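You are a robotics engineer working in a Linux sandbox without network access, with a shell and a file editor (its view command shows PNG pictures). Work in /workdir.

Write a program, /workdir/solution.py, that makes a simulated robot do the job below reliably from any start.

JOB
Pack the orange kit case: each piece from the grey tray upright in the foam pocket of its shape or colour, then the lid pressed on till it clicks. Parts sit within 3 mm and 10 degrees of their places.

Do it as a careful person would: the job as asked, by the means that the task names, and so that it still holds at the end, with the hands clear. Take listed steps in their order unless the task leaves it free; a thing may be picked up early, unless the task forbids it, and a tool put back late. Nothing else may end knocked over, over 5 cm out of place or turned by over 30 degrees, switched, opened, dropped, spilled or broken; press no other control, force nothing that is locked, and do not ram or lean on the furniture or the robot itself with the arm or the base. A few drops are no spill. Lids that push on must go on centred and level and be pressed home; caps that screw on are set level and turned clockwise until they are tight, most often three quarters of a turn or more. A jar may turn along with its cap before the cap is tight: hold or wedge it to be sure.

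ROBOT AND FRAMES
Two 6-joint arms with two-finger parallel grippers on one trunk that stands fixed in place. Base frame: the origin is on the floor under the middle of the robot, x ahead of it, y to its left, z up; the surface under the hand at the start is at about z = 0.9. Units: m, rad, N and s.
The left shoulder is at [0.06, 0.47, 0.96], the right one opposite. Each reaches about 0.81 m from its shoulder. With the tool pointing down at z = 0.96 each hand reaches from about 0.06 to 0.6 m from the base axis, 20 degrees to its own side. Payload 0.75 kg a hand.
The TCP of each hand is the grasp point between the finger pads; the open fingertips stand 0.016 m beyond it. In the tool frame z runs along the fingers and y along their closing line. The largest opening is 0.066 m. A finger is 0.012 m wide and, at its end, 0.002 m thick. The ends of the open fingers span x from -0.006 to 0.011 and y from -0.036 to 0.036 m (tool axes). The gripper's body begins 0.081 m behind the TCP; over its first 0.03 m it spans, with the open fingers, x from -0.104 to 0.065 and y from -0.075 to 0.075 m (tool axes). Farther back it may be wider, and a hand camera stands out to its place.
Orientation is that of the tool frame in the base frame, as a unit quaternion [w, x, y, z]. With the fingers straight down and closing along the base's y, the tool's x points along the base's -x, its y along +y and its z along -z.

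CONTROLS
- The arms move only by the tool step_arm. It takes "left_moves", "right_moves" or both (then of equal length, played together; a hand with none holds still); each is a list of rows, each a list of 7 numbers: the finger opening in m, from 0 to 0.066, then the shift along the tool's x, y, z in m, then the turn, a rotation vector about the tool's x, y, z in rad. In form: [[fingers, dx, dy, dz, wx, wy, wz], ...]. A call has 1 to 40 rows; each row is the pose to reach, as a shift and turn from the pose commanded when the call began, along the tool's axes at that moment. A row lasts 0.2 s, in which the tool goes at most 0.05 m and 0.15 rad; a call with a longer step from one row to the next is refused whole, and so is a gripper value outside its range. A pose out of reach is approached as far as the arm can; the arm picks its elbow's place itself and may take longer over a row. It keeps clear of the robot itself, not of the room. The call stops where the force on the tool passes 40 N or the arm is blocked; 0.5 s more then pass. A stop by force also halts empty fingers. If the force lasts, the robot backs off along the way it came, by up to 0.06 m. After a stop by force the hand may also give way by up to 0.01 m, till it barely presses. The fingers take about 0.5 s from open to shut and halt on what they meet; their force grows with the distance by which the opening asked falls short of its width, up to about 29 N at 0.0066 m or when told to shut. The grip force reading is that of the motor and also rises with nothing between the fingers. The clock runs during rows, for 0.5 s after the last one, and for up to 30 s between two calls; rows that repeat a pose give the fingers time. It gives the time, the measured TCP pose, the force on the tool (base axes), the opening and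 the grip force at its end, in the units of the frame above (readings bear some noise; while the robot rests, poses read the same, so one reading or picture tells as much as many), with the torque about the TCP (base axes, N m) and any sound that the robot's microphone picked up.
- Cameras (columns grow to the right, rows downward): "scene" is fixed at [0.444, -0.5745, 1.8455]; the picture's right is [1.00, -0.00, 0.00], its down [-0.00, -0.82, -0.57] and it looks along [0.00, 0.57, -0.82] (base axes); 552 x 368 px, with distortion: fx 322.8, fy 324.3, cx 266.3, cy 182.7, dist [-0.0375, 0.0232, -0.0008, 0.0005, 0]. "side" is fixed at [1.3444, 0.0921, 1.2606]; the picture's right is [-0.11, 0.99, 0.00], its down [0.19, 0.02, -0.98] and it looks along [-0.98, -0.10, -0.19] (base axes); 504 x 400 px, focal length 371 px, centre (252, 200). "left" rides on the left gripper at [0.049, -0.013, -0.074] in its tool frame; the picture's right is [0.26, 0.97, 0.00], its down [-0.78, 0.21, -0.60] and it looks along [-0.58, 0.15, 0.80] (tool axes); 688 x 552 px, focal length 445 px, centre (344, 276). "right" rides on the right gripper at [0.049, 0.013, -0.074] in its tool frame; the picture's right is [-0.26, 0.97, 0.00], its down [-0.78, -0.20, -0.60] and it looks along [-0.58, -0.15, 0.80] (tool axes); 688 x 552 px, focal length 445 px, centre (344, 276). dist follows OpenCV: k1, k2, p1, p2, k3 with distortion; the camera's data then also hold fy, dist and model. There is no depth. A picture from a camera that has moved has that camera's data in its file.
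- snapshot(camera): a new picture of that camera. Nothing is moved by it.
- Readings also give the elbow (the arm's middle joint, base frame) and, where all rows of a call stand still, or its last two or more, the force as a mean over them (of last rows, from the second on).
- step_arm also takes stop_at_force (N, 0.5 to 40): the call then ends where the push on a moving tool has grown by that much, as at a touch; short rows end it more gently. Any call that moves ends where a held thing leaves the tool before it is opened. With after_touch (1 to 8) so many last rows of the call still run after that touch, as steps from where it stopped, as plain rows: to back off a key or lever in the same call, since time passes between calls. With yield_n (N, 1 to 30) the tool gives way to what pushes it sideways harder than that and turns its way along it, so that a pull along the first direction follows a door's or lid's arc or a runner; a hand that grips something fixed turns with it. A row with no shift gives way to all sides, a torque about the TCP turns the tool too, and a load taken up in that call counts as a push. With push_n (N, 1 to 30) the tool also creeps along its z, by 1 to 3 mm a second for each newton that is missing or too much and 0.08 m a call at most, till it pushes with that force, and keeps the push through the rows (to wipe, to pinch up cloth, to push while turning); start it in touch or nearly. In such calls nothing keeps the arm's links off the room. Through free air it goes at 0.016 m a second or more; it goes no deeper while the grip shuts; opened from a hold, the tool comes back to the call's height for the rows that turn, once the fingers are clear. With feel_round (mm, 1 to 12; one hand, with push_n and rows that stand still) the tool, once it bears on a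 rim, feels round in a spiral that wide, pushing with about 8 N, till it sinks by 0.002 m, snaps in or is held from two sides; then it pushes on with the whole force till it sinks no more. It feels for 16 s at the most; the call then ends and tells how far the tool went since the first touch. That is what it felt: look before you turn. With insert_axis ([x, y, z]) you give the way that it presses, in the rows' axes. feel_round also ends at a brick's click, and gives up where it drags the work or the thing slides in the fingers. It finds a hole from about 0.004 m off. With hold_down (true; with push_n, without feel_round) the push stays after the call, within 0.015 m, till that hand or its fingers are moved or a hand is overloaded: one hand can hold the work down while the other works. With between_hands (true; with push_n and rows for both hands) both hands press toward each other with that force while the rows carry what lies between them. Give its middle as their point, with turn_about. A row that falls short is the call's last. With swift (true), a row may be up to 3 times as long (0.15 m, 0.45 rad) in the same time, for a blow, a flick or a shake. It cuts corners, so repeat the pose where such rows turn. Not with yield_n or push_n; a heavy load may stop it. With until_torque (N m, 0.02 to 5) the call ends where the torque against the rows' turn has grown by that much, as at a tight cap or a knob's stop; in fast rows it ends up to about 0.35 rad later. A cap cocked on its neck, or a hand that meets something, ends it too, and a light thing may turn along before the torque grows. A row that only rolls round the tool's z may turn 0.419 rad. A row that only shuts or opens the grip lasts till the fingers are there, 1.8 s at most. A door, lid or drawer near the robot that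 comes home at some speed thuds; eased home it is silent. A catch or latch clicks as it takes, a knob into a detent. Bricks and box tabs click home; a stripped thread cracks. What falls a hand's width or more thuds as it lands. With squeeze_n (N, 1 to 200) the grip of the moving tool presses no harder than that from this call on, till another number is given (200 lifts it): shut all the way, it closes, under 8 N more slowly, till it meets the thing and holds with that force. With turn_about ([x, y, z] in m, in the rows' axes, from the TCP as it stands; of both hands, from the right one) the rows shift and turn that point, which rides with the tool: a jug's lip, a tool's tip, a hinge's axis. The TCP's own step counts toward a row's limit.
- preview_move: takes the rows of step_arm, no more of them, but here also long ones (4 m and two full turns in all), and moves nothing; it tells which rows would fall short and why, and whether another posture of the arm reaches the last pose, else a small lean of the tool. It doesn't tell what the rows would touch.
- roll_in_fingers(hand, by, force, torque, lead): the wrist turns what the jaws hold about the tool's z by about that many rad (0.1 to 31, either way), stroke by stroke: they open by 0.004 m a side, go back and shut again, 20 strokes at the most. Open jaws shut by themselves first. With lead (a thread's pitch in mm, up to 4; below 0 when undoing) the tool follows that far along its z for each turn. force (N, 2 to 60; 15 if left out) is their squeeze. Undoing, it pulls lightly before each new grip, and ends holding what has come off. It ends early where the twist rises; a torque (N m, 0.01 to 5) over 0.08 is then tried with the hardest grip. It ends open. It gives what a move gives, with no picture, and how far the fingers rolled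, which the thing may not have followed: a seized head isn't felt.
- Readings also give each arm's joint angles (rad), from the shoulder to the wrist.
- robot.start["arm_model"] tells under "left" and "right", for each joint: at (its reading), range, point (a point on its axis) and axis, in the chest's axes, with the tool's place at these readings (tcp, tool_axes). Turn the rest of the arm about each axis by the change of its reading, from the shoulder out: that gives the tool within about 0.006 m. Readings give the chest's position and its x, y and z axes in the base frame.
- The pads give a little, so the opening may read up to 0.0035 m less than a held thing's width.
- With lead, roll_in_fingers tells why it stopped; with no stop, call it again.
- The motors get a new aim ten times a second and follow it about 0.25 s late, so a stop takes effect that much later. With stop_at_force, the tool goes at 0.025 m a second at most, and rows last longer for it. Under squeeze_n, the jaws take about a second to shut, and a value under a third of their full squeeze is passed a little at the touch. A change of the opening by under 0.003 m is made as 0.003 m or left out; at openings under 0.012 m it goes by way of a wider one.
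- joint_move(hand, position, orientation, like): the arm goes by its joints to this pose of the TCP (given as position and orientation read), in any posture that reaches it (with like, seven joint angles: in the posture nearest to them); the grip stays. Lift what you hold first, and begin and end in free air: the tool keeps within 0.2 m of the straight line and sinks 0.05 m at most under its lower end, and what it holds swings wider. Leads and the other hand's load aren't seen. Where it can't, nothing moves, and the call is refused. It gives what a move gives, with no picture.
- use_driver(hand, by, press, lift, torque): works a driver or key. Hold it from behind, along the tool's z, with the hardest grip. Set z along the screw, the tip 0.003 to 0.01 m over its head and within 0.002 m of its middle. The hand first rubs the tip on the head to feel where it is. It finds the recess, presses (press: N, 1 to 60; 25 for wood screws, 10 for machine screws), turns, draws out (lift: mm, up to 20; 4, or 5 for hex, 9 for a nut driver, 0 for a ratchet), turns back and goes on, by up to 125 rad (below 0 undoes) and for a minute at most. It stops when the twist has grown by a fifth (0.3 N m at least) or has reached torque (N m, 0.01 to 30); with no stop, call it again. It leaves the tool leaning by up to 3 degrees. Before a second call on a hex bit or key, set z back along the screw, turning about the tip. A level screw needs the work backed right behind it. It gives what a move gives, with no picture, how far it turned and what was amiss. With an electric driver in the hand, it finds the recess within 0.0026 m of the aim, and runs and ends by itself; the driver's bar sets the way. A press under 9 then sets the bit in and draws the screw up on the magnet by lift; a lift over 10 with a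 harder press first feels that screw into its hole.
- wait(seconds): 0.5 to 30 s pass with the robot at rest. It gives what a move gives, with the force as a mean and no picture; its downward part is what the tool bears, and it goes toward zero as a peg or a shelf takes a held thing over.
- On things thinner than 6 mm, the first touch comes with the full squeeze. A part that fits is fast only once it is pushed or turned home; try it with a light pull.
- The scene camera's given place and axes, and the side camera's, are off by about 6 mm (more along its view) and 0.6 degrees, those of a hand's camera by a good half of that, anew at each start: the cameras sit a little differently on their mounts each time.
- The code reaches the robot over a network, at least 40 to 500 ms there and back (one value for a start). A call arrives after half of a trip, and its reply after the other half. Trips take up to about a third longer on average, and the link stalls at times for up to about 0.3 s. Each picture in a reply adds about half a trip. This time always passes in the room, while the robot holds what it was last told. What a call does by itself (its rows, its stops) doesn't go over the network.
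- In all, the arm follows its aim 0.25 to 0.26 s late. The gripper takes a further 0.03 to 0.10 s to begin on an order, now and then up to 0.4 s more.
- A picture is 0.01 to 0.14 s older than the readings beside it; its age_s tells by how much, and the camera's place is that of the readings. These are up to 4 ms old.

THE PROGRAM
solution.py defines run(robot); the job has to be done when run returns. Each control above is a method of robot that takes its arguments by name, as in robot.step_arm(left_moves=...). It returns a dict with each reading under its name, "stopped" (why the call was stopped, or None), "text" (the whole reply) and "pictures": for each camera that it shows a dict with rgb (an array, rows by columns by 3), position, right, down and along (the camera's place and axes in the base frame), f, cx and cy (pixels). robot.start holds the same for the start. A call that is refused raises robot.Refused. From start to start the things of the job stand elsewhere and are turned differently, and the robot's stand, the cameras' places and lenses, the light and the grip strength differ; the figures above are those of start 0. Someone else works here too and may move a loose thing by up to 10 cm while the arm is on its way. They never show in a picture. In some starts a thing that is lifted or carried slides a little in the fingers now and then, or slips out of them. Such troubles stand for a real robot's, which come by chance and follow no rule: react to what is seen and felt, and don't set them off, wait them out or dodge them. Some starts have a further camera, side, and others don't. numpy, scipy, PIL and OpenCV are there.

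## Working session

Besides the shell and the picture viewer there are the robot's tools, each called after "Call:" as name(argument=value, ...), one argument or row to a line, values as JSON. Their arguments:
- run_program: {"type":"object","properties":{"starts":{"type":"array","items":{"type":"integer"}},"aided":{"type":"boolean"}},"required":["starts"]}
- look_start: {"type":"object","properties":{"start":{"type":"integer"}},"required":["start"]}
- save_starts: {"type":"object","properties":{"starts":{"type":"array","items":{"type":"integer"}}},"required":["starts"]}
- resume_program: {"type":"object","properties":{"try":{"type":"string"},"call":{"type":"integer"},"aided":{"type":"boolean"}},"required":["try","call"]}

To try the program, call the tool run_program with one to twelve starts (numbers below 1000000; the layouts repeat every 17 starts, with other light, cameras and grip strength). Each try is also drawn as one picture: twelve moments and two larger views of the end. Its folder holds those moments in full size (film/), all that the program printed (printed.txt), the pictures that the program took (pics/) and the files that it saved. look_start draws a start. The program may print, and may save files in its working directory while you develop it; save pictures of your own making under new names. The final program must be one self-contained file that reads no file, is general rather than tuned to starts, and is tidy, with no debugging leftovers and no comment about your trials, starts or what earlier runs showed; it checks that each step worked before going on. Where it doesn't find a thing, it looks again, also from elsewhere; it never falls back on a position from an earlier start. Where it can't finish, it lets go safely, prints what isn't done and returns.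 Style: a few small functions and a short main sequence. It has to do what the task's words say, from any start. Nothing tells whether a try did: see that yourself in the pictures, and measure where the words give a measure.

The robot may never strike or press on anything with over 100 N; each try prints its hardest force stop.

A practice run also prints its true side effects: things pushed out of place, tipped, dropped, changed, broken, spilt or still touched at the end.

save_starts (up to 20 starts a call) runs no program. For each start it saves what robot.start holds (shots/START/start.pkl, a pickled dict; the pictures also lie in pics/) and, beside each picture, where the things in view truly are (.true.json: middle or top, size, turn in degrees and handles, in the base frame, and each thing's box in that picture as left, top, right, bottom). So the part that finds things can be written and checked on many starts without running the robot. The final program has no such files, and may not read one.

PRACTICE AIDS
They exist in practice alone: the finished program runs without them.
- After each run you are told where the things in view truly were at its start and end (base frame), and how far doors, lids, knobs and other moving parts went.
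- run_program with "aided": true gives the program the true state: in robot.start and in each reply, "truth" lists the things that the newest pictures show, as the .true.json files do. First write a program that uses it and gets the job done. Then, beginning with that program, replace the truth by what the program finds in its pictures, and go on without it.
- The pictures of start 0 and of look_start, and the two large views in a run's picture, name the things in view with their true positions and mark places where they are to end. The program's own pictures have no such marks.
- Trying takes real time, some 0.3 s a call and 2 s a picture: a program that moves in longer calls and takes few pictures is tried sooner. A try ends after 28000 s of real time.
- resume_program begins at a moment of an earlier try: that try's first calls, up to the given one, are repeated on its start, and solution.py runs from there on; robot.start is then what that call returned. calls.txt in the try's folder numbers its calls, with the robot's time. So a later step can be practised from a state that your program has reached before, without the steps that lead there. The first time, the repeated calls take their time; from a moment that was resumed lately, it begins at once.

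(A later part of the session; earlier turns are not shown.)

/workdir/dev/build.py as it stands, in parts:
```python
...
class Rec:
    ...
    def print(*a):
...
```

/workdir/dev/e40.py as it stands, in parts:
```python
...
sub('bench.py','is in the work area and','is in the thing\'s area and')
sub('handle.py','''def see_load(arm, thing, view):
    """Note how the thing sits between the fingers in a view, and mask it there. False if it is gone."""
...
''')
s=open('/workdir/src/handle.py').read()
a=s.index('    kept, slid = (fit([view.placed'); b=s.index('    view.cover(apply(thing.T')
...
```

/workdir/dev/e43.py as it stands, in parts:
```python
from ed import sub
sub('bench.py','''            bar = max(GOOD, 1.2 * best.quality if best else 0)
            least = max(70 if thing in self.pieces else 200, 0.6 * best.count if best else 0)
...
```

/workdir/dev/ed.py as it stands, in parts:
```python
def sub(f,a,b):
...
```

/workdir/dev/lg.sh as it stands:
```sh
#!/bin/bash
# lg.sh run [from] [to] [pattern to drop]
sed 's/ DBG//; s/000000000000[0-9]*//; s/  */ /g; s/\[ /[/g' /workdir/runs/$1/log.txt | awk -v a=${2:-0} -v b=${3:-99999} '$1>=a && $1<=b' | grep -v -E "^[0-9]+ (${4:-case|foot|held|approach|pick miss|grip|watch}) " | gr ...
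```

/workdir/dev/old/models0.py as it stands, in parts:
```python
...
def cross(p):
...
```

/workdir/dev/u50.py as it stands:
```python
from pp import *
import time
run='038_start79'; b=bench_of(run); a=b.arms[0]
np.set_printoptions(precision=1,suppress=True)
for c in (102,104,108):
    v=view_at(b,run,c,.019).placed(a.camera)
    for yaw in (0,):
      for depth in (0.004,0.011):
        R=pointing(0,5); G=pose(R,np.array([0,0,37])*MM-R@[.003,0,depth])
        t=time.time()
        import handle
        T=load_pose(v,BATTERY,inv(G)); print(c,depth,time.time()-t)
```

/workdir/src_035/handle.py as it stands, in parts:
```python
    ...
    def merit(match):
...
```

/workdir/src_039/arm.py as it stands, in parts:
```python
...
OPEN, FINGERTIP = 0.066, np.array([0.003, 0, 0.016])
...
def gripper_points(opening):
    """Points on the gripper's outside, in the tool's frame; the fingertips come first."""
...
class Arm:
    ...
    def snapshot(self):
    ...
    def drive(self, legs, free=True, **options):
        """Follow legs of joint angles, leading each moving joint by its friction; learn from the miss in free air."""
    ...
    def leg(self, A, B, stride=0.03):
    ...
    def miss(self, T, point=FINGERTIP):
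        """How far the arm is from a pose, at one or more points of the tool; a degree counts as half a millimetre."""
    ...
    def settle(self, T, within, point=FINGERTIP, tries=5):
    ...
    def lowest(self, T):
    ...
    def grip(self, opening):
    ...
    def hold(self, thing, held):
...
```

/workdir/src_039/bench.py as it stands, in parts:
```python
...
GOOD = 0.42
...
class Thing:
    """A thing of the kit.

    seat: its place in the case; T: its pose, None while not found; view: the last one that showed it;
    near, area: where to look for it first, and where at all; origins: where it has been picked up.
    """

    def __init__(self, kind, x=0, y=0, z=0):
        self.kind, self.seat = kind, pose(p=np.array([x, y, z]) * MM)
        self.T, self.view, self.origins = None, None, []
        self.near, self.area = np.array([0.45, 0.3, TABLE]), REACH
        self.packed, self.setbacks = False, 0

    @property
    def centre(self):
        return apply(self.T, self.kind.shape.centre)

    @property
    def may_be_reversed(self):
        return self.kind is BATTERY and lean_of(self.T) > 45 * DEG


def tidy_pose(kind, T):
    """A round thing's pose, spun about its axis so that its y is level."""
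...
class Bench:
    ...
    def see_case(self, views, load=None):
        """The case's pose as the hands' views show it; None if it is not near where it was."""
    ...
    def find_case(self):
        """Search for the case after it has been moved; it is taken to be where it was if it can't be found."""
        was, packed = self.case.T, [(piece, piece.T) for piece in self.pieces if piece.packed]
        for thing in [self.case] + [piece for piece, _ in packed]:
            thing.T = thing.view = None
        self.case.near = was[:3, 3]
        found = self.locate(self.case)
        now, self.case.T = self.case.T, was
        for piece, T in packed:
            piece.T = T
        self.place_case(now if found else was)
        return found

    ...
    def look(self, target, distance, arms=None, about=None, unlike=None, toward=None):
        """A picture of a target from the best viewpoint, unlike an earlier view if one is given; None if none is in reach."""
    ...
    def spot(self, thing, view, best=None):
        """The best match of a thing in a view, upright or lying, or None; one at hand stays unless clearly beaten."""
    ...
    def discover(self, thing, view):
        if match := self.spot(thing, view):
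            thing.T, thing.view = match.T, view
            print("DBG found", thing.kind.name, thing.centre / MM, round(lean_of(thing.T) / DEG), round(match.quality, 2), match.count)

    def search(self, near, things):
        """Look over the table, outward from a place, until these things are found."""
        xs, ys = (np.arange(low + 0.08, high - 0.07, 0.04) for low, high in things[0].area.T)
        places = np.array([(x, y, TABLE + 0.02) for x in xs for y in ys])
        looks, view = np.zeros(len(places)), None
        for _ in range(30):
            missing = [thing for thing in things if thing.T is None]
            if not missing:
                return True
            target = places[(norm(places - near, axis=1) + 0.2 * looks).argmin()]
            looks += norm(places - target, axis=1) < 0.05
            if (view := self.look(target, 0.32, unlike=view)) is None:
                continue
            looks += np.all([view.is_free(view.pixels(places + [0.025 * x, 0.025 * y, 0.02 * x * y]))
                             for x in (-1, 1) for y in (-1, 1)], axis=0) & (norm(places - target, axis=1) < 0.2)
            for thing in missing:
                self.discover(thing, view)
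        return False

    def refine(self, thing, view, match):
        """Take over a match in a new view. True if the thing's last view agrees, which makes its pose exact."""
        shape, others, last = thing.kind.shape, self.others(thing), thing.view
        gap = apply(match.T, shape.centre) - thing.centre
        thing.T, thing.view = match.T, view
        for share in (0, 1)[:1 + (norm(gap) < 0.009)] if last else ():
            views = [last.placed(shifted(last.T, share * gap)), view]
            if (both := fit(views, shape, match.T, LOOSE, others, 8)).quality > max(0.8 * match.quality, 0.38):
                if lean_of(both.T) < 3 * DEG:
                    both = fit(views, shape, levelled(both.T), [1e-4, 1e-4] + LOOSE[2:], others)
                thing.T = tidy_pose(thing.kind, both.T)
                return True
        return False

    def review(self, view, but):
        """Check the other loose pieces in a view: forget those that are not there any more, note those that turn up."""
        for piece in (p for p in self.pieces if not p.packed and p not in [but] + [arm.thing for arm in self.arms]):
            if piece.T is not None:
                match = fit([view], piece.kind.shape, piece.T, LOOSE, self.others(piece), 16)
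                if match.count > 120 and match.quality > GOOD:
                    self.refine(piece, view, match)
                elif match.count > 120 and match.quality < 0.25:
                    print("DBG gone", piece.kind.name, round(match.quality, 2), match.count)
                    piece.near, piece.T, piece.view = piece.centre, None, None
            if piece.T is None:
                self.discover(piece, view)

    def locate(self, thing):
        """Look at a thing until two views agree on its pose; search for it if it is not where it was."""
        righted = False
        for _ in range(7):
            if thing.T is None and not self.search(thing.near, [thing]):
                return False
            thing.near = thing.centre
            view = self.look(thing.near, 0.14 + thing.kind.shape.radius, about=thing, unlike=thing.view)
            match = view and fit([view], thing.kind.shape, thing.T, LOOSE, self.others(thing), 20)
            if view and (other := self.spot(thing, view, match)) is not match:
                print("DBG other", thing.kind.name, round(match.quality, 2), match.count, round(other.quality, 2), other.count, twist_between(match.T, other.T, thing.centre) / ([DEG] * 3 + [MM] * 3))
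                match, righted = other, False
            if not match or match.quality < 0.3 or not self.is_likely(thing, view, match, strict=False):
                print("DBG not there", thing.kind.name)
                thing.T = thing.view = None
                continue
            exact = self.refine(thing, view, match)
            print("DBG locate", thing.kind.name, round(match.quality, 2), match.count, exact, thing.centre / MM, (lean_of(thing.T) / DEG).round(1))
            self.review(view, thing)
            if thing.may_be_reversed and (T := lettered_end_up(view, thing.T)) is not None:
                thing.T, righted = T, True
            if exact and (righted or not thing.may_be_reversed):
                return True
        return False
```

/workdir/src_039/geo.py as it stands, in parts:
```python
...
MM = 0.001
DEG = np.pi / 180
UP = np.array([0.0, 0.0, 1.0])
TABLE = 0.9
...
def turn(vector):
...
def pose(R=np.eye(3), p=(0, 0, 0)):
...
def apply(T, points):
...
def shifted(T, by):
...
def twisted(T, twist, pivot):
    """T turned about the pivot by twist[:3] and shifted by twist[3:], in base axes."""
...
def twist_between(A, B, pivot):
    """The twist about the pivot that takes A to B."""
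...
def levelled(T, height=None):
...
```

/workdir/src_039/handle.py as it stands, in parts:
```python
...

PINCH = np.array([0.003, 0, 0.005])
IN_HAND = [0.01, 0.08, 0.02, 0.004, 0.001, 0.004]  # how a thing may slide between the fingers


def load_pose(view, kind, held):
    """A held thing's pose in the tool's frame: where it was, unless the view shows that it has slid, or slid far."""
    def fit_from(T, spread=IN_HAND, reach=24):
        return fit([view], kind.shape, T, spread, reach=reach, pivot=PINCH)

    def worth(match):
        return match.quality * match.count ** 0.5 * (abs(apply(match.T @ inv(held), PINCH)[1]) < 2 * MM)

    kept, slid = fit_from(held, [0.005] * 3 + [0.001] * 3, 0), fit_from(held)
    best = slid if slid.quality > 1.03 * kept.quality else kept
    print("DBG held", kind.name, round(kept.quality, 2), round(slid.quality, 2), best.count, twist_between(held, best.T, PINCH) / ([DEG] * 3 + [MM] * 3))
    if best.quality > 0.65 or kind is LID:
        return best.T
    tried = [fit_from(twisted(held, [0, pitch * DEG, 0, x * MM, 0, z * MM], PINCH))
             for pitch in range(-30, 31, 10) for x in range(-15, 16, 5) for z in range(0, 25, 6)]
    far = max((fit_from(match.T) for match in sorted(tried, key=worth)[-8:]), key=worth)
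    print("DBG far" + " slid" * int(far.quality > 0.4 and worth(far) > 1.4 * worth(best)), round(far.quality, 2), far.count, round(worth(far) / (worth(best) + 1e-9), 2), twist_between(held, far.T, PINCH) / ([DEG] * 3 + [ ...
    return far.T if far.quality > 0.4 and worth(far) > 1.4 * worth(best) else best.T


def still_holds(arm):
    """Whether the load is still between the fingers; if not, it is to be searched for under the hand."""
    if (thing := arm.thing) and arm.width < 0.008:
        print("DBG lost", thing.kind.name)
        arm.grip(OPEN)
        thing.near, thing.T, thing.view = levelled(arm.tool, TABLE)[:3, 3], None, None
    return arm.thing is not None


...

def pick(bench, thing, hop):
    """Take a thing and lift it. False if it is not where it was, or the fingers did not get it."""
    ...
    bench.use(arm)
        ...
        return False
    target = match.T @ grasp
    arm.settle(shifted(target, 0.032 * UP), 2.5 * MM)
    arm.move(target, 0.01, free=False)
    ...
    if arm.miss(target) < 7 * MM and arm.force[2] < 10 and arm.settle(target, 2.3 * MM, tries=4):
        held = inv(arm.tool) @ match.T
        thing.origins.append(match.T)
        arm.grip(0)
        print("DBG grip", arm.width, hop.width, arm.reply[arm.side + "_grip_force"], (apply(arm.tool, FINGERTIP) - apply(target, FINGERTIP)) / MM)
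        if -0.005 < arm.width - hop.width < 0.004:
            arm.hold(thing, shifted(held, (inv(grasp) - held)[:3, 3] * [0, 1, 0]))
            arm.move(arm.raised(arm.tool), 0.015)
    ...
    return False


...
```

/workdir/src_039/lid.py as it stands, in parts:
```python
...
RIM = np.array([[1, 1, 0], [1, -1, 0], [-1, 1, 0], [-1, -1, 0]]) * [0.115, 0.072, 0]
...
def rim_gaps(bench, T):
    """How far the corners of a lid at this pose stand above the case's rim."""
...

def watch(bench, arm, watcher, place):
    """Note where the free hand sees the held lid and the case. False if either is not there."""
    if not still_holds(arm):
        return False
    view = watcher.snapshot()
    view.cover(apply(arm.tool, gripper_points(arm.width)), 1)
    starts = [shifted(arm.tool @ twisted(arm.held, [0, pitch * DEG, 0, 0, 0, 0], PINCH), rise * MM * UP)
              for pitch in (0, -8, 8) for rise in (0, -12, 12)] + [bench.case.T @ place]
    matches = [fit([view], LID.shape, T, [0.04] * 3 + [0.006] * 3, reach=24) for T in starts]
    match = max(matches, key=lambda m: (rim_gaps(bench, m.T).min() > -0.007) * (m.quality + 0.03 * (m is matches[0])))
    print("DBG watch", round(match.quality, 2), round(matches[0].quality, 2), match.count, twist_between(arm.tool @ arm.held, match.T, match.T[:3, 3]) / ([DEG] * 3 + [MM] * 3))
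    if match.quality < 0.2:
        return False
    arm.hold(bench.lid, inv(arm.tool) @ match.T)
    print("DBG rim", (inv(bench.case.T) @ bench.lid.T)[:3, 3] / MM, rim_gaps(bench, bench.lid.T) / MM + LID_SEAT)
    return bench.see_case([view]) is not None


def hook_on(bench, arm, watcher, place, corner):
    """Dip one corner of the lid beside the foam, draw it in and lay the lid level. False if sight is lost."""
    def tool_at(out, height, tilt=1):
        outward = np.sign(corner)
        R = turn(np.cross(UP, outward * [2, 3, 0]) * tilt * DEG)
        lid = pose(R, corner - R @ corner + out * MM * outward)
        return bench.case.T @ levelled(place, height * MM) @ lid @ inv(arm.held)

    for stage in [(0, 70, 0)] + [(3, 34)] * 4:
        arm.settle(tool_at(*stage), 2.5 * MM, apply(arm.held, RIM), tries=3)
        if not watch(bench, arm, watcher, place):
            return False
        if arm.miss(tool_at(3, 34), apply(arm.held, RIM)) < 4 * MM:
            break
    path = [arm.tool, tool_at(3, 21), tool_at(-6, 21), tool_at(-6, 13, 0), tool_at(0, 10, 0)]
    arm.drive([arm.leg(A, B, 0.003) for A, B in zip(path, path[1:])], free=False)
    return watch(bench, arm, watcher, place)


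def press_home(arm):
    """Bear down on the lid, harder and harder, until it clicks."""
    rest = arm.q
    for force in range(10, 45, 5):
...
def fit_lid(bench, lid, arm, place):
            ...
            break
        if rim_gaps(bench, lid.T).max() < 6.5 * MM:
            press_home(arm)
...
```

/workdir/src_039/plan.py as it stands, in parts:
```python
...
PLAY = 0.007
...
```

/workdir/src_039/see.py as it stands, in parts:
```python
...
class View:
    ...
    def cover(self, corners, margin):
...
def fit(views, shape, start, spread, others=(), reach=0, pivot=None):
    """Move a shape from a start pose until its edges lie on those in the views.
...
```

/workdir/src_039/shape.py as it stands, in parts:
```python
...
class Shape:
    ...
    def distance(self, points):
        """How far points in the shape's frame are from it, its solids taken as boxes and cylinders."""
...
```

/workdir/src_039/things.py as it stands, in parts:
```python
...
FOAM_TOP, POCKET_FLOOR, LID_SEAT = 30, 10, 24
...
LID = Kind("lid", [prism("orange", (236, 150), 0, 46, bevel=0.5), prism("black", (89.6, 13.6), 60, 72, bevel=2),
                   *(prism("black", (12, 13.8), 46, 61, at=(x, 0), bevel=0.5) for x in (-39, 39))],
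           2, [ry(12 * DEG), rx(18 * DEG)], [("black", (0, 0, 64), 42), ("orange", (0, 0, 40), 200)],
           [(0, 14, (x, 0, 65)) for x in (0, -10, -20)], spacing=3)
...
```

```bash
cd /workdir/dev; python - <<'E'
from ed import sub
sub('handle.py','''def pick(bench, thing, hop):''','''def shut_on(arm, thing, width):
    """Shut the fingers on a thing; low fingers that hold too much may have the tray's rim too, and take it higher up."""
    arm.grip(0)
    rise = min(TRAY_RIM, thing.centre[2]) - 0.003 - arm.lowest(arm.tool)
    if arm.width > width + MM and rise > MM:
        print("DBG too wide", arm.width, rise)
        arm.grip(width + 2 * PLAY)
        arm.settle(shifted(arm.tool, rise * UP), MM)
        arm.grip(0)
    return -0.005 < arm.width - width < 0.004


def pick(bench, thing, hop):''')
sub('handle.py','''    target = match.T @ grasp
''','''    thing.T, target = match.T, match.T @ grasp
''')
sub('handle.py','''        held = inv(arm.tool) @ match.T
        thing.origins.append(match.T)
        arm.grip(0)
        print("DBG grip", arm.width, hop.width, arm.reply[arm.side + "_grip_force"], (apply(arm.tool, FINGERTIP) - apply(target, FINGERTIP)) / MM)
        if -0.005 < arm.width - hop.width < 0.004:
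            arm.hold(''','''        thing.origins.append(thing.T)
        if shut_on(arm, thing, hop.width):
            print("DBG grip", arm.width, hop.width, arm.reply[arm.side + "_grip_force"], (apply(arm.tool, FINGERTIP) - apply(target, FINGERTIP)) / MM)
            held = inv(arm.tool) @ thing.T
            arm.hold(''')
sub('handle.py','''    thing.view = None


def within''','''    thing.near, thing.view = thing.centre, None


def within''')
sub('handle.py','''PINCH = np.array([0.003, 0, 0.005])
''','''PINCH = np.array([0.003, 0, 0.005])
OVER_RIM = TABLE + 0.013  # just above the tray's rim
''')
sub('handle.py','min(TRAY_RIM, thing.centre[2]) - 0.003 - arm','min(OVER_RIM, thing.centre[2] - 0.003) - arm')
s=open('/workdir/src/lid.py').read()
a=s.index('def watch'); z=s.index('def press_home')
s=s[:a]+'''def watch(bench, arm, watcher, place):
    """Note where the free hand sees the held lid. False if it is not there."""
    if not still_holds(arm):
        return False
    view = watcher.snapshot()
    view.cover(apply(arm.tool, gripper_points(arm.width)), 1)
    starts = [shifted(arm.tool @ twisted(arm.held, [0, pitch * DEG, 0, 0, 0, 0], PINCH), rise * MM * UP)
              for pitch in (0, -8, 8) for rise in (0, -12, 12)] + [bench.case.T @ place]
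    matches = [fit([view], LID.shape, T, [0.04] * 3 + [0.006] * 3, reach=24) for T in starts]
    match = max(matches, key=lambda m: (rim_gaps(bench, m.T).min() > -0.007) * (m.quality + 0.03 * (m is matches[0])))
    print("DBG watch", round(match.quality, 2), round(matches[0].quality, 2), match.count, twist_between(arm.tool @ arm.held, match.T, match.T[:3, 3]) / ([DEG] * 3 + [MM] * 3))
    if match.quality > 0.2:
        arm.hold(bench.lid, inv(arm.tool) @ match.T)
        print("DBG rim", (inv(bench.case.T) @ bench.lid.T)[:3, 3] / MM, rim_gaps(bench, bench.lid.T) / MM + LID_SEAT)
    return match.quality > 0.2


def hook_on(bench, arm, watcher, place, corner):
    """Dip one corner of the lid beside the foam, draw it in and lay the lid level. False if sight is lost."""
    def tool_at(out, height, tilt=1):
        outward = np.sign(corner)
        R = turn(np.cross(UP, outward * [2, 3, 0]) * tilt * DEG)
        lid = pose(R, corner - R @ corner + out * MM * outward)
        return bench.case.T @ levelled(place, height * MM) @ lid @ inv(arm.held)

    def hover(*stage):
        arm.settle(tool_at(*stage), 2.5 * MM, apply(arm.held, RIM), tries=3)
        return watch(bench, arm, watcher, place)

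    if not hover(0, 70, 0) or bench.see_case([watcher.view]) is None:
        return False
    for _ in range(4):
        if not hover(3, 34):
            return False
        if arm.miss(tool_at(3, 34), apply(arm.held, RIM)) < 4 * MM:
            break
    path = [arm.tool, tool_at(3, 21), tool_at(-6, 21), tool_at(-6, 13, 0), tool_at(0, 10, 0)]
    arm.drive([arm.leg(A, B, 0.003) for A, B in zip(path, path[1:])], free=False)
    return watch(bench, arm, watcher, place)


'''+s[z:]
open('/workdir/src/lid.py','w').write(s)
sub('lid.py','''        if rim_gaps(bench, lid.T).max() < 6.5 * MM:''','''        if np.ptp([*rim_gaps(bench, lid.T), 0]) < 6.5 * MM or rim_gaps(bench, lid.T).max() < 4 * MM:''')
sub('bench.py','''    near, area: where to look for it first, and where at all; origins: where it has been picked up.''',
'''    near, area: where to look for it first, and where at all; origins: where it has been picked up;
    doubts: where it seemed to be but was not.''')
sub('bench.py','self.T, self.view, self.origins = None, None, []','self.T, self.view, self.origins, self.doubts = None, None, [], []')
sub('bench.py','''    @property
    def may_be''','''    def forget(self):
        self.doubts.append(self.centre)
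        self.T = self.view = None

    @property
    def may_be''')
sub('bench.py','''        if match := self.spot(thing, view):
            thing.T, thing.view = match.T, view
            print(''','''        """Note a thing that shows in a view; the more often it was seen there in vain, the clearer it must be."""
        if not (match := self.spot(thing, view)):
            return
        doubts = sum(norm(apply(match.T, thing.kind.shape.centre) - doubt) < 0.045 for doubt in thing.doubts)
        if match.quality > GOOD + 0.06 * min(doubts, 2):
            thing.T, thing.view = match.T, view
            print(''')
sub('bench.py','''                thing.T = tidy_pose(thing.kind, both.T)
''','''                thing.T, thing.near = tidy_pose(thing.kind, both.T), apply(both.T, shape.centre)
''')
sub('bench.py','''                    piece.near, piece.T, piece.view = piece.centre, None, None
''','''                    piece.forget()
''')
sub('bench.py','''            thing.near = thing.centre
            view = self.look(thing.near, 0.14''','''            view = self.look(thing.centre, 0.14''')
sub('bench.py','''                print("DBG not there", thing.kind.name)
                thing.T = thing.view = None
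''','''                print("DBG not there", thing.kind.name)
                thing.forget()
''')
E
./lg.sh 039_start80 40 66 | cut -c1-130;  grep -h "DBG seated" ../runs/039*/log.txt | wc -l;  grep -h -E "DBG (locate|found) (union|sealant|hot|cold)" ../runs/03[79]*/log.txt | awk '{for(i=1;i<=NF;i++) if($i ~ /^0\.[0-9][0-9]?$/ && $i>0.3 && $(i+1) ~ /^[0-9]+$/){print $3,$4,$i; break}}' | sort | awk '{k=$1" "$2; a[k]=a[k]" "$3; n[k]++} END{for(k in a){split(a[k],x," "); print k,n[k],x[int(n[k]*.05)+1],x[int(n[k]*.25)],x[int(n[k]*.5)],x[int(n[k]*.75)]}}'
```

```text
41 locate lid 0.73 345 True [411.3 -415.5 933.8] 0.0
41 found meter [449.1 325.2 923.8] 1 0.71 432
41 found cold transmitter [424.9 -137.8 934.4] 62 0.43 150
41 found radio [471.4 115.4 926.4] 0 0.77 215
41 found union [474.9 186.4 924.1] 0 0.63 165
41 found union [471.9 170.9 930.6] 3 0.55 162
44 found battery [630.7 71. 936.5] 116 0.42 121
44 found sealant [351. 311.4 931.2] 1 0.52 259
46 found hot transmitter [317.4 193.5 927.9] 0 0.51 172
48 locate meter 0.69 500 True [449.1 319.9 925.6] 0.0
48 hop meter left slant 0 0.04 11.9 False [325.5 21.7]
57 far 0.55 246 1.0 [-0.2 -0.1 -0.1 -0. 0.1 0. ]
59 set down [0.2 0.6 -0.5]
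63 locate meter 0.56 551 False [324.7 22.6 922.9] 0.2
63 gone cold transmitter 0.17 165
65 locate meter 0.69 593 True [324.8 22.2 922.5] 0.0
65 hop meter right slant -30 0.04 6.6 True [504.1 -38.7]
196
locate hot 31 0.47 0.53 0.58 0.62
found sealant 29 0.42 0.46 0.49 0.53
locate union 55 0.45 0.49 0.52 0.55
found union 53 0.45 0.55 0.61 0.64
found cold 46 0.43 0.47 0.59 0.66
locate cold 45 0.51 0.55 0.59 0.63
found hot 28 0.5 0.58 0.64 0.7
locate sealant 71 0.45 0.48 0.51 0.53
```

```bash
cd /workdir/dev; python - <<'E'
from ed import sub
sub('lid.py',''' or rim_gaps(bench, lid.T).max() < 4 * MM:''',':')
sub('bench.py','''                self.discover(thing, view)
        return False
''','''                self.discover(thing, view)
        for thing in things:
            thing.doubts.clear()
        return all(thing.T is not None for thing in things)
''')
E
./lg.sh 039_start89 100 460 | grep -v -E " (far 0|seated|press|found|rim)" | cut -c1-110 | head -70
```

```text
104 locate battery 0.77 154 True [410.5 343.4 928.6] 0.0
104 hop battery left slant 0 0.02 10.7 False [309.3 43.9]
115 set down [0.6 0.3 3.3]
119 locate battery 0.46 198 False [311.9 44.1 923. ] 0.3
121 locate battery 0.65 198 True [309.9 42.4 921.3] 0.0
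121 hop battery right slant 15 0.036 5.4 True [503.4 -117.7]
133 far slid 0.66 152 1.43 [-1.3 -30.4 0.4 5.8 0.4 35.5]
133 out of reach 0.9542767846796171
152 locate sealant 0.48 342 True [493.2 401.6 926.5] 0.0
152 hop sealant left slant 5 0.029 10.9 False [309.3 -28.1]
163 set down [1. -0.6 -0.7]
167 locate sealant 0.43 340 False [309.6 -27.7 927. ] 1.7
169 locate sealant 0.47 341 True [310.1 -28.2 926.2] 0.0
169 hop sealant right slant 5 0.029 6.0 True [504.2 -166.5]
196 locate hot transmitter 0.58 259 True [424.4 176.3 929.2] 0.0
196 hop hot transmitter left slant 35 0.021 6.7 True [435. -81.]
219 locate cold transmitter 0.62 258 True [405. 293.7 931.2] 0.0
219 hop cold transmitter left slant 0 0.021 10.3 False [309.3 43.9]
231 set down [-0.2 0. 0.1]
235 locate cold transmitter 0.57 259 False [310. 43.9 924.8] 0.3
237 locate cold transmitter 0.52 255 True [309.3 44.2 925.9] 0.0
237 hop cold transmitter right slant 10 0.021 5.7 True [435.6 -124.2]
263 locate radio 0.68 219 True [418.3 68.3 925.6] 0.0
263 hop radio right slant 25 0.022 7.1 True [435.8 -166.9]
289 locate union 0.51 239 True [310.3 396.3 923.2] 0.0
289 hop union left slant 30 0.021 6.0 True [435.2 -35.7]
313 locate union 0.55 239 True [399.3 404.1 924.4] 0.0
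313 hop union left slant 20 0.021 5.4 True [434.2 12.7]
336 locate battery 0.59 154 True [490.1 -119. 939.4] 90.6
336 letters 7.666690826416016 116.38997192382816
336 hop battery right slant -60 0.036 12.5 True [503.4 -119.1]
343 far slid 0.84 117 2.07 [-0.4 27.8 0.8 -6.9 0.8 17.6]
346 far slid 0.73 135 1.61 [-1.3 11. -1.2 -1.1 -0.6 -2.7]
363 locate battery 0.59 177 True [499.8 -119. 939.2] 90.8
363 letters 6.235013580322265 9.3350399017334
363 hop battery right slant 105 0.036 18.2 False [327.3 -185.4]
374 set down [-0.3 0.7 -1.4]
378 locate battery 0.78 198 False [306.6 -167.6 906.7] 90.8
378 letters 46.245262145996094 51.71531600952149
381 locate battery 0.78 154 True [312.7 -170.9 905.7] 90.6
381 letters 39.77676696777344 159.21694641113282
381 hop battery right slant 90 0.036 16.4 False [327.7 -185. ]
393 set down [-0.4 0.1 -1.4]
397 locate battery 0.81 198 False [306.6 -167.1 906.6] 90.7
397 letters 47.92578811645508 53.07461853027344
400 locate battery 0.78 198 True [310.8 -169.4 907.9] 88.4
400 letters 34.68255462646484 140.48840942382827
400 hop battery right slant 55 0.036 10.8 True [504.6 -118.9]
438 locate lid 0.63 434 True [506.7 -351.3 937.1] 0.0
438 hop lid right slant 20 0.014 5.6 True [465.9 -76.5]
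459 heard: snap
```

```bash
cd /workdir/dev; for r in "89 121 150" "82 118 130" "83 62 75" "85 78 106" "85 160 170" "86 100 123"; do set -- $r; echo == $1; ./lg.sh 039_start$1 $2 $3 "case|found|seated|approach|pick miss" | awk '!s[$0]++' | cut -c1-110; done; python pp.py 039_start89 127 129 131 133 135 137
```

```text
== 89
121 locate battery 0.65 198 True [309.9 42.4 921.3] 0.0
121 hop battery right slant 15 0.036 5.4 True [503.4 -117.7]
129 grip 0.0351 0.036 33.0 [0.7 0.6 -1.3]
131 held battery 0.41 0.81 95 [0.1 0. -0. -1.2 -0.1 -2. ]
133 held battery 0.5 0.59 94 [-0.8 3.4 -0.2 -1.3 -0.2 1. ]
133 far slid 0.66 152 1.43 [-1.3 -30.4 0.4 5.8 0.4 35.5]
133 out of reach 0.9542767846796171
135 held battery 0.61 0.6 152 [-0.3 0.2 -0.1 -0.3 -0.1 0.3]
135 far 0.6 151 0.99 [-1.7 0.1 -0.5 -0.3 -0.8 0.4]
137 held battery 0.57 0.57 151 [-0.3 0.1 -0. -0.1 -0.2 0. ]
137 far 0.56 152 0.99 [-1.4 -0. -0.3 -0. -0.7 0.2]
138 foot [-0.5 0.1 5.8] [-0.1 -0.1 -0.1] [0.2 0.4 0.9]
139 foot [-1.1 0.4 -6.7] [0.3 0.1 -0.2] [1.3 1.1 0.3]
140 foot [-0.6 0.1 -18.4] [0.2 0.1 0.1] [3.2 2.8 0.8]
== 82
122 grip 0.0191 0.02 22.9 [-0.2 -0.5 1.9]
124 held battery 0.43 0.5 106 [-1.1 0. -2.4 -0.8 1.4 2.6]
124 far slid 0.59 152 1.42 [-3.2 -28.1 -3. 11.7 0.8 19.4]
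124 out of reach 1.3715748131942957
126 held battery 0.55 0.56 152 [0. -0.1 -0.2 -0. 0.1 0.3]
126 far 0.56 188 1.13 [0.3 -0.7 -0.1 -4. 1.7 29.9]
128 set down [0.3 0.3 -2.8]
== 83
62 held meter 0.18 0.4 224 [0.2 -2.9 -0.2 -0.7 0.3 -1.3]
62 far 0.4 260 1.1 [-0. 8.8 -0.5 -4.1 -0.1 5.5]
65 foot [0.5 -0.6 4.5] [-0.1 -0.1 0.2] [-2.5 4.9 -2.7]
66 foot [0.9 2.3 0.8] [-0.3 -1. 0.1] [0.5 -1. 2.9]
68 held meter 0.35 0.38 229 [-1.3 1.4 -0.9 -1.3 -0.1 2.4]
68 far slid 0.49 265 1.4 [0.8 12.8 0.4 -2.5 -0.3 4.6]
68 out of reach inf
70 held meter 0.48 0.48 265 [-0.1 0.1 -0. -0. 0.1 -0. ]
70 far 0.61 232 1.2 [-0.5 -10. -0.7 2. 0.2 -1.4]
73 set down [2. -0.6 1.3]
== 85
79 held battery 0.82 0.82 73 [0.1 0.1 0.1 -0.9 -0.1 -0.2]
81 held battery 0.85 0.85 75 [-0.1 0. -0. 0.2 0. -0.2]
83 held battery 0.53 0.53 75 [0.2 -0.1 -0.2 -0.1 0.2 1.2]
83 far slid 0.64 117 1.53 [-0.1 17.5 -0.7 -4. 0.4 7.5]
88 foot [1.4 -0.5 8.2] [-0.5 -0.1 0. ] [2.6 -4.9 4.8]
89 foot [2.2 0.2 9.9] [-0.8 -1.4 -0.2] [-4.3 3.1 15.7]
91 held battery 0.34 0.5 122 [-0.3 2.6 0.4 4. -0.3 1.7]
91 far 0.82 74 1.27 [-0.5 -20.4 0.6 6.8 -0.4 -5.8]
93 held battery 0.47 0.48 121 [-0.1 0.4 -0.1 -0.3 0.3 0.4]
93 far 0.83 75 1.39 [0.7 -21.9 0.2 3.3 0.1 -8.1]
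98 foot [-0.9 2.1 10. ] [-0.3 -0.4 0.1] [-1.1 4.8 12.7]
101 held battery 0.48 0.49 122 [0. 0.4 -0. 0.6 0.2 -1.2]
101 far slid 0.86 77 1.43 [0.2 -26.3 0.5 5.1 -0.2 -6.9]
105 set down [0.2 0.1 0.2]
== 85
164 grip 0.0225 0.021 32.9 [-0.8 -0.2 -0.9]
166 held cold transmitter 0.07 0.2 194 [-0.4 1.1 1.1 4.3 0.2 4.5]
166 far slid 0.62 230 3.43 [-2.4 -0.6 4.5 10.5 0.6 17.7]
168 held cold transmitter 0.53 0.52 231 [-0. -0.2 0. 0.1 -0.1 0.1]
168 far 0.52 231 0.99 [-0.1 -0.8 -0. 0.4 -0.1 -0.4]
170 held cold transmitter 0.55 0.53 229 [0.2 0.5 -0.1 -0. 0.1 -0.2]
170 far 0.54 230 0.98 [0.2 2.8 -0.6 -1. 0.3 1.1]
== 86
101 grip 0.0352 0.036 21.4 [0.6 -0.3 -0.6]
103 held battery 0.41 0.69 100 [0.2 2.5 -0.1 -2.3 0. -0.3]
105 held battery 0.62 0.64 100 [-0.1 -0.9 0.3 0.6 -0.1 -0.8]
105 far 0.64 100 1.0 [-0.2 -1. 0.4 0.7 -0.1 -0.9]
107 held battery 0.43 0.44 99 [-0.1 0.2 -0.1 -0.3 0. 0.3]
107 far slid 0.6 112 1.47 [0. 16.5 -0. -5.8 0.7 12.7]
110 foot [-0.8 -0.1 5.2] [0.1 -0.1 0. ] [1. 1.9 -0.1]
111 foot [-0.2 2.2 -0.6] [0. -1. -0.1] [-0.5 -0.5 4.1]
113 held battery 0.37 0.45 109 [0.4 -0.8 -0.1 1.2 -0. -4.5]
113 far 0.49 102 1.05 [-1. -26.6 -0.2 14.1 -0.7 -6.4]
115 held battery 0.32 0.3 73 [0.1 0. -0.1 0.1 -0.1 -0.8]
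115 far slid 0.55 110 2.1 [-0.1 -0.4 0.1 -0.5 0.3 4.2]
120 foot [-0.9 -0.3 5.4] [0.3 0. 0. ] [0. 0.7 -0.1]
121 foot [-0.8 2.6 -1.1] [0.3 -1. 0.1] [-0.6 0.6 3.5]
122 STOP step_arm stopped in row 5 (right hand): it sank and bears again, or is held from two sides; the comma
122 foot [0.4 3.8 -10.7] [0.9 -2.2 -0.6] [-2.7 -1.3 1.7]
123 foot [0. 3.4 -11.1] [0.6 -0.8 -0.2] [-2.1 -1.5 4.7]
```

View /workdir/v/a.png

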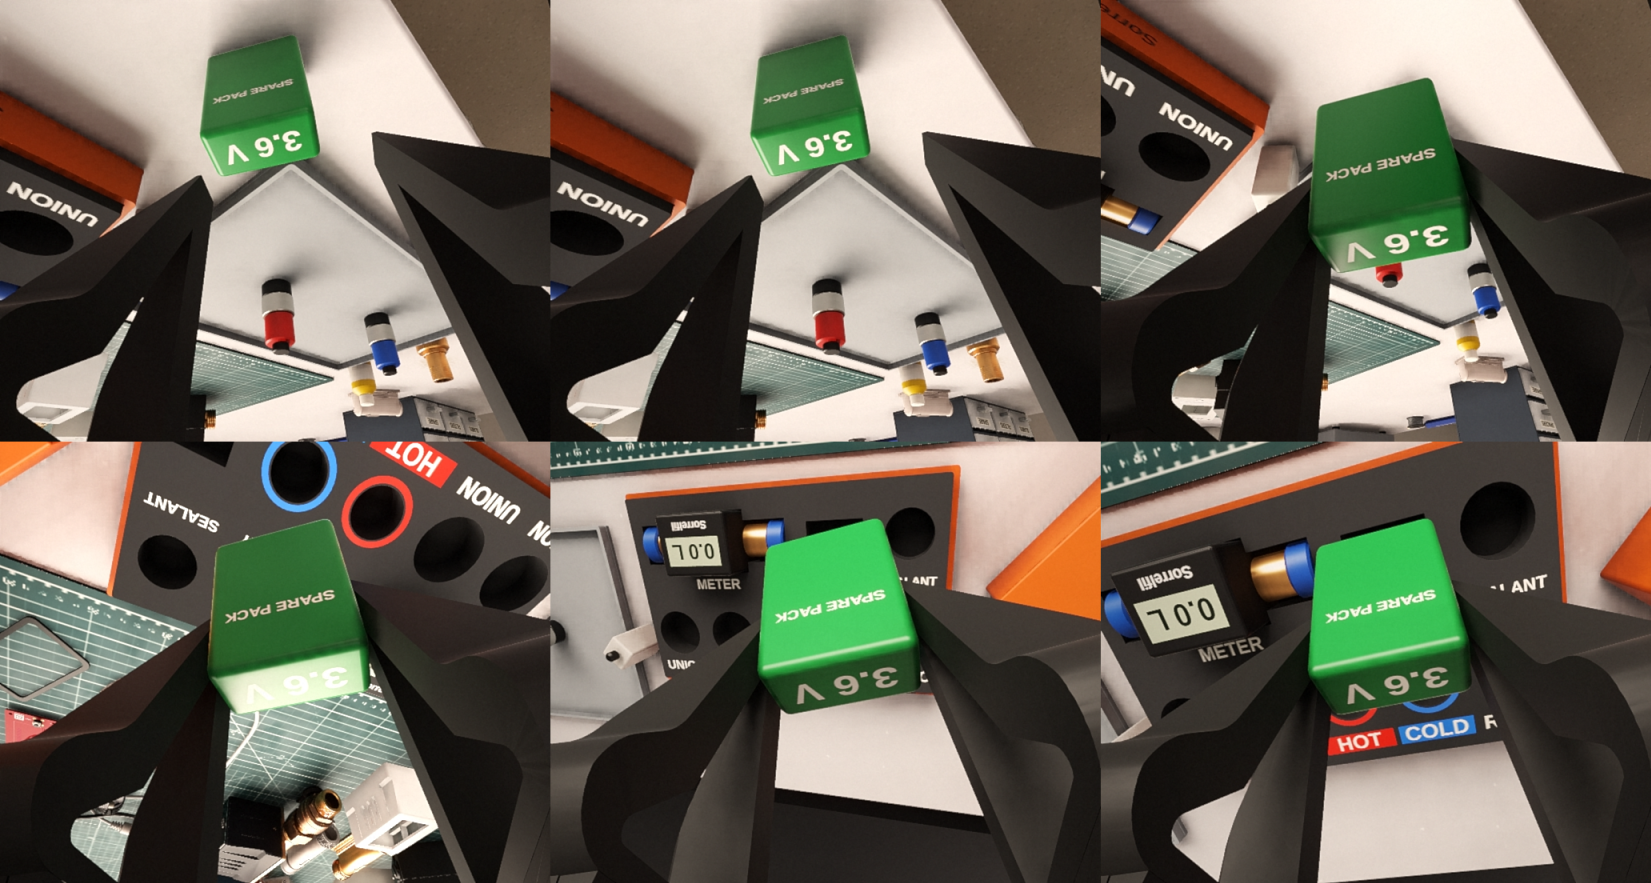

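```bash
cd /workdir/dev; python - <<'E'
import re,glob,numpy as np
n=0
for f in sorted(glob.glob('/workdir/runs/03[5-9]*/log.txt')):
    for l in open(f):
        if m:=re.search(r'DBG held (\D+) ([\d.]+) ([\d.]+) (\d+)',l): k,q,c=m[1],max(float(m[2]),float(m[3])),int(m[4])
        if m:=re.search(r'DBG far( slid)? ([\d.]+) (\d+) ([\d.]+) (.*)',l):
            n+=1; fq,fc=float(m[2]),int(m[3])
            if fq/q>1.27 or m[1]: print(f.split('/')[-2],l.split()[0],k[:7],q,c,'>',fq,fc,'q%.2f m%.2f'%(fq/q,fq/q*(fc/c)**.25),'S' if m[1] else '-',re.sub(' +',' ',m[5]))
print(n)
E
```

```text
035_start35 109 battery 0.35 96 > 0.74 101 q2.11 m2.14 S [ -0.8 10.9 -0.5 -16.5 0.1 5.6]
035_start45 322 battery 0.44 89 > 0.77 136 q1.75 m1.95 S [-0.7 30.9 -1.2 1.3 -0.2 8.2]
035_start49 262 radio 0.41 142 > 0.6 151 q1.46 m1.49 S [-0.6 16.4 -2. 2.7 0.3 3.4]
036_start45 87 battery 0.23 113 > 0.32 100 q1.39 m1.35 - [ -0.1 -25.9 -0.4 -12.8 0.4 12.8]
037_start45 113 battery 0.3 90 > 0.84 97 q2.80 m2.85 S [-1. 7.7 0.7 -5.7 -1. -4.9]
037_start54 53 meter 0.38 212 > 0.57 240 q1.50 m1.55 S [0.3 7.4 0. 0.1 0.2 1.3]
037_start54 318 meter 0.38 213 > 0.55 236 q1.45 m1.48 S [0.6 7. 0.5 0.3 0. 1.3]
037_start57 262 cold tr 0.32 162 > 0.41 134 q1.28 m1.22 - [ 0.4 -22.9 4. 14.3 -0.4 -2.5]
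037_start60 223 cold tr 0.2 188 > 0.69 229 q3.45 m3.62 S [-1. -0.6 1.9 8.6 0.3 17.2]
037_start65 146 battery 0.34 98 > 0.67 94 q1.97 m1.95 S [ 0.2 -13.9 1.1 -0.8 -0.9 -7.1]
038_start66 227 union 0.22 159 > 0.55 156 q2.50 m2.49 S [ 0.1 -28.4 -0.1 4.2 0.1 -1.7]
038_start71 82 meter 0.43 219 > 0.58 245 q1.35 m1.39 S [ 0.2 6.4 0.4 -0.6 0.4 1.4]
038_start73 321 meter 0.37 406 > 0.47 388 q1.27 m1.26 - [-0.1 -2.9 1. 1. 0. 1.3]
038_start73 349 meter 0.25 387 > 0.32 391 q1.28 m1.28 - [ 0.5 -10.1 0.2 4.5 0.2 -1.7]
038_start73 364 meter 0.3 414 > 0.48 426 q1.60 m1.61 S [ 0.8 -25.3 -0.2 12.1 0.3 2.6]
039_start82 124 battery 0.5 106 > 0.59 152 q1.18 m1.29 S [ -3.2 -28.1 -3. 11.7 0.8 19.4]
039_start83 68 meter 0.38 229 > 0.49 265 q1.29 m1.34 S [ 0.8 12.8 0.4 -2.5 -0.3 4.6]
039_start83 70 meter 0.48 265 > 0.61 232 q1.27 m1.23 - [ -0.5 -10. -0.7 2. 0.2 -1.4]
039_start85 83 battery 0.53 75 > 0.64 117 q1.21 m1.35 S [-0.1 17.5 -0.7 -4. 0.4 7.5]
039_start85 91 battery 0.5 122 > 0.82 74 q1.64 m1.45 - [ -0.5 -20.4 0.6 6.8 -0.4 -5.8]
039_start85 93 battery 0.48 121 > 0.83 75 q1.73 m1.53 - [ 0.7 -21.9 0.2 3.3 0.1 -8.1]
039_start85 101 battery 0.49 122 > 0.86 77 q1.76 m1.56 S [ 0.2 -26.3 0.5 5.1 -0.2 -6.9]
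039_start85 166 cold tr 0.2 194 > 0.62 230 q3.10 m3.23 S [-2.4 -0.6 4.5 10.5 0.6 17.7]
039_start86 107 battery 0.44 99 > 0.6 112 q1.36 m1.41 S [ 0. 16.5 -0. -5.8 0.7 12.7]
039_start86 115 battery 0.32 73 > 0.55 110 q1.72 m1.90 S [-0.1 -0.4 0.1 -0.5 0.3 4.2]
039_start89 133 battery 0.59 94 > 0.66 152 q1.12 m1.26 S [ -1.3 -30.4 0.4 5.8 0.4 35.5]
039_start89 343 battery 0.46 91 > 0.84 117 q1.83 m1.94 S [-0.4 27.8 0.8 -6.9 0.8 17.6]
039_start89 346 battery 0.51 109 > 0.73 135 q1.43 m1.51 S [-1.3 11. -1.2 -1.1 -0.6 -2.7]
506
```

```bash
cd /workdir/dev; python - <<'E'
s=open('/workdir/src/handle.py').read()
a=s.index('def load_pose'); z=s.index('def still_holds')
s=s[:a]+'''def load_pose(view, kind, held):
    """A held thing's pose in the tool's frame: where it was, unless the view shows that it has slid, or slid far."""
    def fit_from(T, spread=IN_HAND, reach=24):
        return fit([view], kind.shape, T, spread, reach=reach, pivot=PINCH)

    def worth(match):
        gripped = kind.shape.distance(apply(inv(match.T), np.array([PINCH, FINGERTIP]))).min() < 5 * MM
        return merit(match) * gripped * (abs(apply(match.T @ inv(held), PINCH)[1]) < 2 * MM)

    kept, slid = fit_from(held, [0.005] * 3 + [0.001] * 3, 0), fit_from(held)
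    best = slid if slid.quality > 1.03 * kept.quality else kept
    print("DBG held", kind.name, round(kept.quality, 2), round(slid.quality, 2), best.count, twist_between(held, best.T, PINCH) / ([DEG] * 3 + [MM] * 3))
    if best.quality > 0.58 or kind is LID:
        return best.T
    tried = [fit_from(twisted(held, [0, pitch * DEG, 0, x * MM, 0, z * MM], PINCH))
             for pitch in range(-30, 31, 10) for x in range(-15, 16, 5) for z in range(0, 25, 6)]
    far = max((fit_from(match.T) for match in sorted(tried, key=worth)[-8:]), key=worth)
    clearer = far.quality > 1.4 * max(best.quality, 0.3) and worth(far) > 1.42 * worth(best)
    print("DBG far" + " slid" * int(clearer), round(far.quality, 2), far.count, round(worth(far) / (worth(best) + 1e-9), 2), twist_between(held, far.T, PINCH) / ([DEG] * 3 + [MM] * 3))
    return far.T if clearer else best.T


'''+s[z:]
open('/workdir/src/handle.py','w').write(s)
E
python u50.py; cat ../src/shape.py | sed -n 1,97p
```

```text
DBG held battery 0.48 0.48 90 [-0.4  0.1  0.1 -1.7  0.5  0.7]
DBG far slid 0.82 111 1.8 [-1.4 -0.1 -0.3  0.2  0.8 23.6]
102 0.004 2.1061654090881348
DBG held battery 0.52 0.51 101 [-0.7  0.1  0.1 -1.1  0.4  1. ]
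DBG far slid 0.81 110 1.6 [-1.3  0.1 -0.4  0.2  0.7 16.2]
102 0.011 2.109408378601074
DBG held battery 0.45 0.31 89 [-0.   0.   0.1 -1.8  0.6  0.7]
DBG far slid 0.69 111 1.62 [-0.9  0.2 -0.1  0.2  0.7 23.1]
104 0.004 2.0628585815429688
DBG held battery 0.47 0.43 101 [-0.2  0.1  0.  -1.3  0.6  0.9]
DBG far slid 0.69 111 1.5 [-0.9  0.2 -0.1  0.1  0.5 16.1]
104 0.011 2.1515872478485107
DBG held battery 0.35 0.4 90 [ 0.1  3.5  0.2 -1.6  0.2  1.3]
DBG far slid 0.73 137 2.02 [ 0.5  4.6  1.1  1.6 -0.1 22. ]
108 0.004 2.1736412048339844
DBG held battery 0.37 0.52 101 [-0.1  3.5  0.2 -1.5  0.4  2.5]
DBG far slid 0.73 137 1.52 [ 0.5  4.6  1.1  1.1 -0.  15. ]
108 0.011 2.1459600925445557
from geo import *
# ---------------------------------------------------------------- shapes

COLOURS = ["red", "blue", "green", "yellow", "brass", "orange", "black", "foam", "white", "grey"]


def outline(size, at=(0, 0), inset=0.0):
    """Corners of a circle (one number: its diameter) or of a rectangle, in mm."""
    if np.isscalar(size):
        a = np.arange(32) * np.pi / 16
        return np.c_[np.cos(a), np.sin(a)] * (size / 2 - inset) * 1.003 + at
    return np.array([[1, 1], [-1, 1], [-1, -1], [1, -1]]) * (np.array(size) / 2 - inset) + at


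class Solid:
    """A convex prism between two polygons (mm), grown by a bevel; flat ones are mere marks."""

    def __init__(self, colour, foot, top, bevel=0.0):
        self.colour, self.bevel = colour, bevel * MM
        self.foot, self.top = foot * MM, top * MM
        self.flat = np.allclose(foot, top)
        along = np.roll(self.top, -1, 0) - self.top
        self.cap = unit(np.cross(along[0], along[1]))
        self.sides = unit(np.cross(along, self.cap if self.flat else self.top - self.foot))
        self.normals = np.vstack([self.sides, self.cap, -self.cap])
        self.corners = np.vstack([self.foot, self.top])
        self.offsets = (self.corners @ self.normals.T).max(0) + 0.55 * self.bevel

    def edges(self, spacing):
        """Rows of point, direction, both faces' normals, sharpness, bevel and colour along the edges."""
        rows, n = [], len(self.top)
        for i in range(n):
            side = self.sides[i]
            lines = [(self.top[i], self.top[(i + 1) % n], self.cap, side, True)]
            if not self.flat:
                lines += [(self.foot[i], self.foot[(i + 1) % n], -self.cap, side, True),
                          (self.foot[i], self.top[i], self.sides[i - 1], side, n < 8)]
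            for a, b, one, other, sharp in lines:
                count = int(norm(b - a) / spacing + 0.7071) or 1
                rest = [*unit(b - a), *one, *other, -1 if self.flat else sharp, self.bevel, COLOURS.index(self.colour)]
                rows += [[*(a + (b - a) * (k + 0.5) / count), *rest] for k in range(count)]
        return rows


def prism(colour, size, z0, z1=None, at=(0, 0), bevel=0.0, top=None, axes=np.eye(3)):
    ends = [(size, z0 + bevel), (top or size, z0 if z1 is None else z1 - bevel)]
    foot, head = (np.insert(outline(s, at, bevel), 2, z, axis=1) @ axes.T for s, z in ends)
    return Solid(colour, foot, head, bevel)


class Shape:
    """What a thing looks like: solids in its own frame, whose origin is the middle of its foot."""

    def __init__(self, solids, spacing=1.5):
        self.solids = [s for s in solids if not s.flat]
        self.edges = np.array([row for s in solids for row in s.edges(spacing * MM)])
        self.corners = np.vstack([s.corners for s in self.solids])
        self.centre = (self.corners.min(0) + self.corners.max(0)) / 2
        self.radius = norm(self.corners - self.centre, axis=1).max() + 2 * MM

    def contour(self, eye):
        """Points on the edges that an eye sees, their outward normals, colours, and which are creases."""
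        e = self.edges
        ray = unit(e[:, :3] - eye)
        one, other = (ray * e[:, 6:9]).sum(1) < 0, (ray * e[:, 9:12]).sum(1) < 0
        crease = one & other & (e[:, 12] > 0)
        keep = np.where(e[:, 12] < 0, one, (one != other) | crease)
        e, ray, crease = e[keep], ray[keep], crease[keep]
        middle = unit(e[:, 6:9] * (e[:, 12:13] >= 0) + e[:, 9:12])
        out = unit(np.cross(e[:, 3:6], ray))
        out *= np.where((out * middle).sum(1) < 0, -1, 1)[:, None]
        points = e[:, :3] + e[:, 13:14] * np.where(crease[:, None], middle, out)
        seen = ~self.hides(eye, points)
        return points[seen], out[seen], e[seen, 14].astype(int), crease[seen]

    def hides(self, eye, points, grow=-0.3 * MM):
        """Which points lie behind or inside this shape, seen from the eye."""
        hidden = np.zeros(len(points), bool)
        near = np.flatnonzero(norm(np.cross(unit(points - eye), self.centre - eye), axis=1) < self.radius)
        for solid in self.solids if len(near) else ():
            rate = (points[near] - eye) @ solid.normals.T
            t = (solid.offsets + grow - solid.normals @ eye) / np.where(rate == 0, 1e-12, rate)
            enter, leave = np.where(rate < 0, t, 0).max(1), np.where(rate >= 0, t, 1).min(1)
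            hidden[near] |= enter < np.minimum(leave, 1)
        return hidden

    def distance(self, points):
        """How far points in the shape's frame are from it, its solids taken as boxes and cylinders."""
        nearest = np.full(len(points), np.inf)
        for solid in self.solids:
            low, high = solid.corners.min(0) - solid.bevel, solid.corners.max(0) + solid.bevel
            off = abs(points - (low + high) / 2)
            if len(solid.top) > 4 and solid.cap[2] > 0.9:
                off[:, :2] = norm(off[:, :2], axis=1, keepdims=True) * [1, 0]
            off -= (high - low) / 2
            nearest = np.minimum(nearest, norm(np.maximum(off, 0), axis=1) + np.minimum(off.max(1), 0))
        return nearest
```

```bash
cd /workdir/dev; cat > f_resume.py <<'E'

_run = run
def run(robot):
    class P:
        Refused = robot.Refused
        def __getattr__(s, n): return getattr(robot, n)
    p = P(); a, b = robot.snapshot(camera="left"), robot.snapshot(camera="right")
    p.start = {**robot.start, **a, **b, "pictures": {**a["pictures"], **b["pictures"]}}
    _run(p)
E
python build.py 3500 f_resume.py; sed -n 228,242p ../runs/039_start90/calls.txt | tr '\n' ';'
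```

```text
228 642.4 s step_arm;229 645.0 s step_arm;230 645.2 s snapshot;231 652.3 s step_arm;232 652.5 s snapshot;233 654.1 s step_arm;234 655.5 s step_arm;235 656.5 s joint_move;236 658.9 s step_arm;237 659.2 s snapshot;238 676.1 s step_arm;239 676.3 s snapshot;240 690.8 s step_arm;241 691.1 s snapshot;242 705.4 s step_arm;
```

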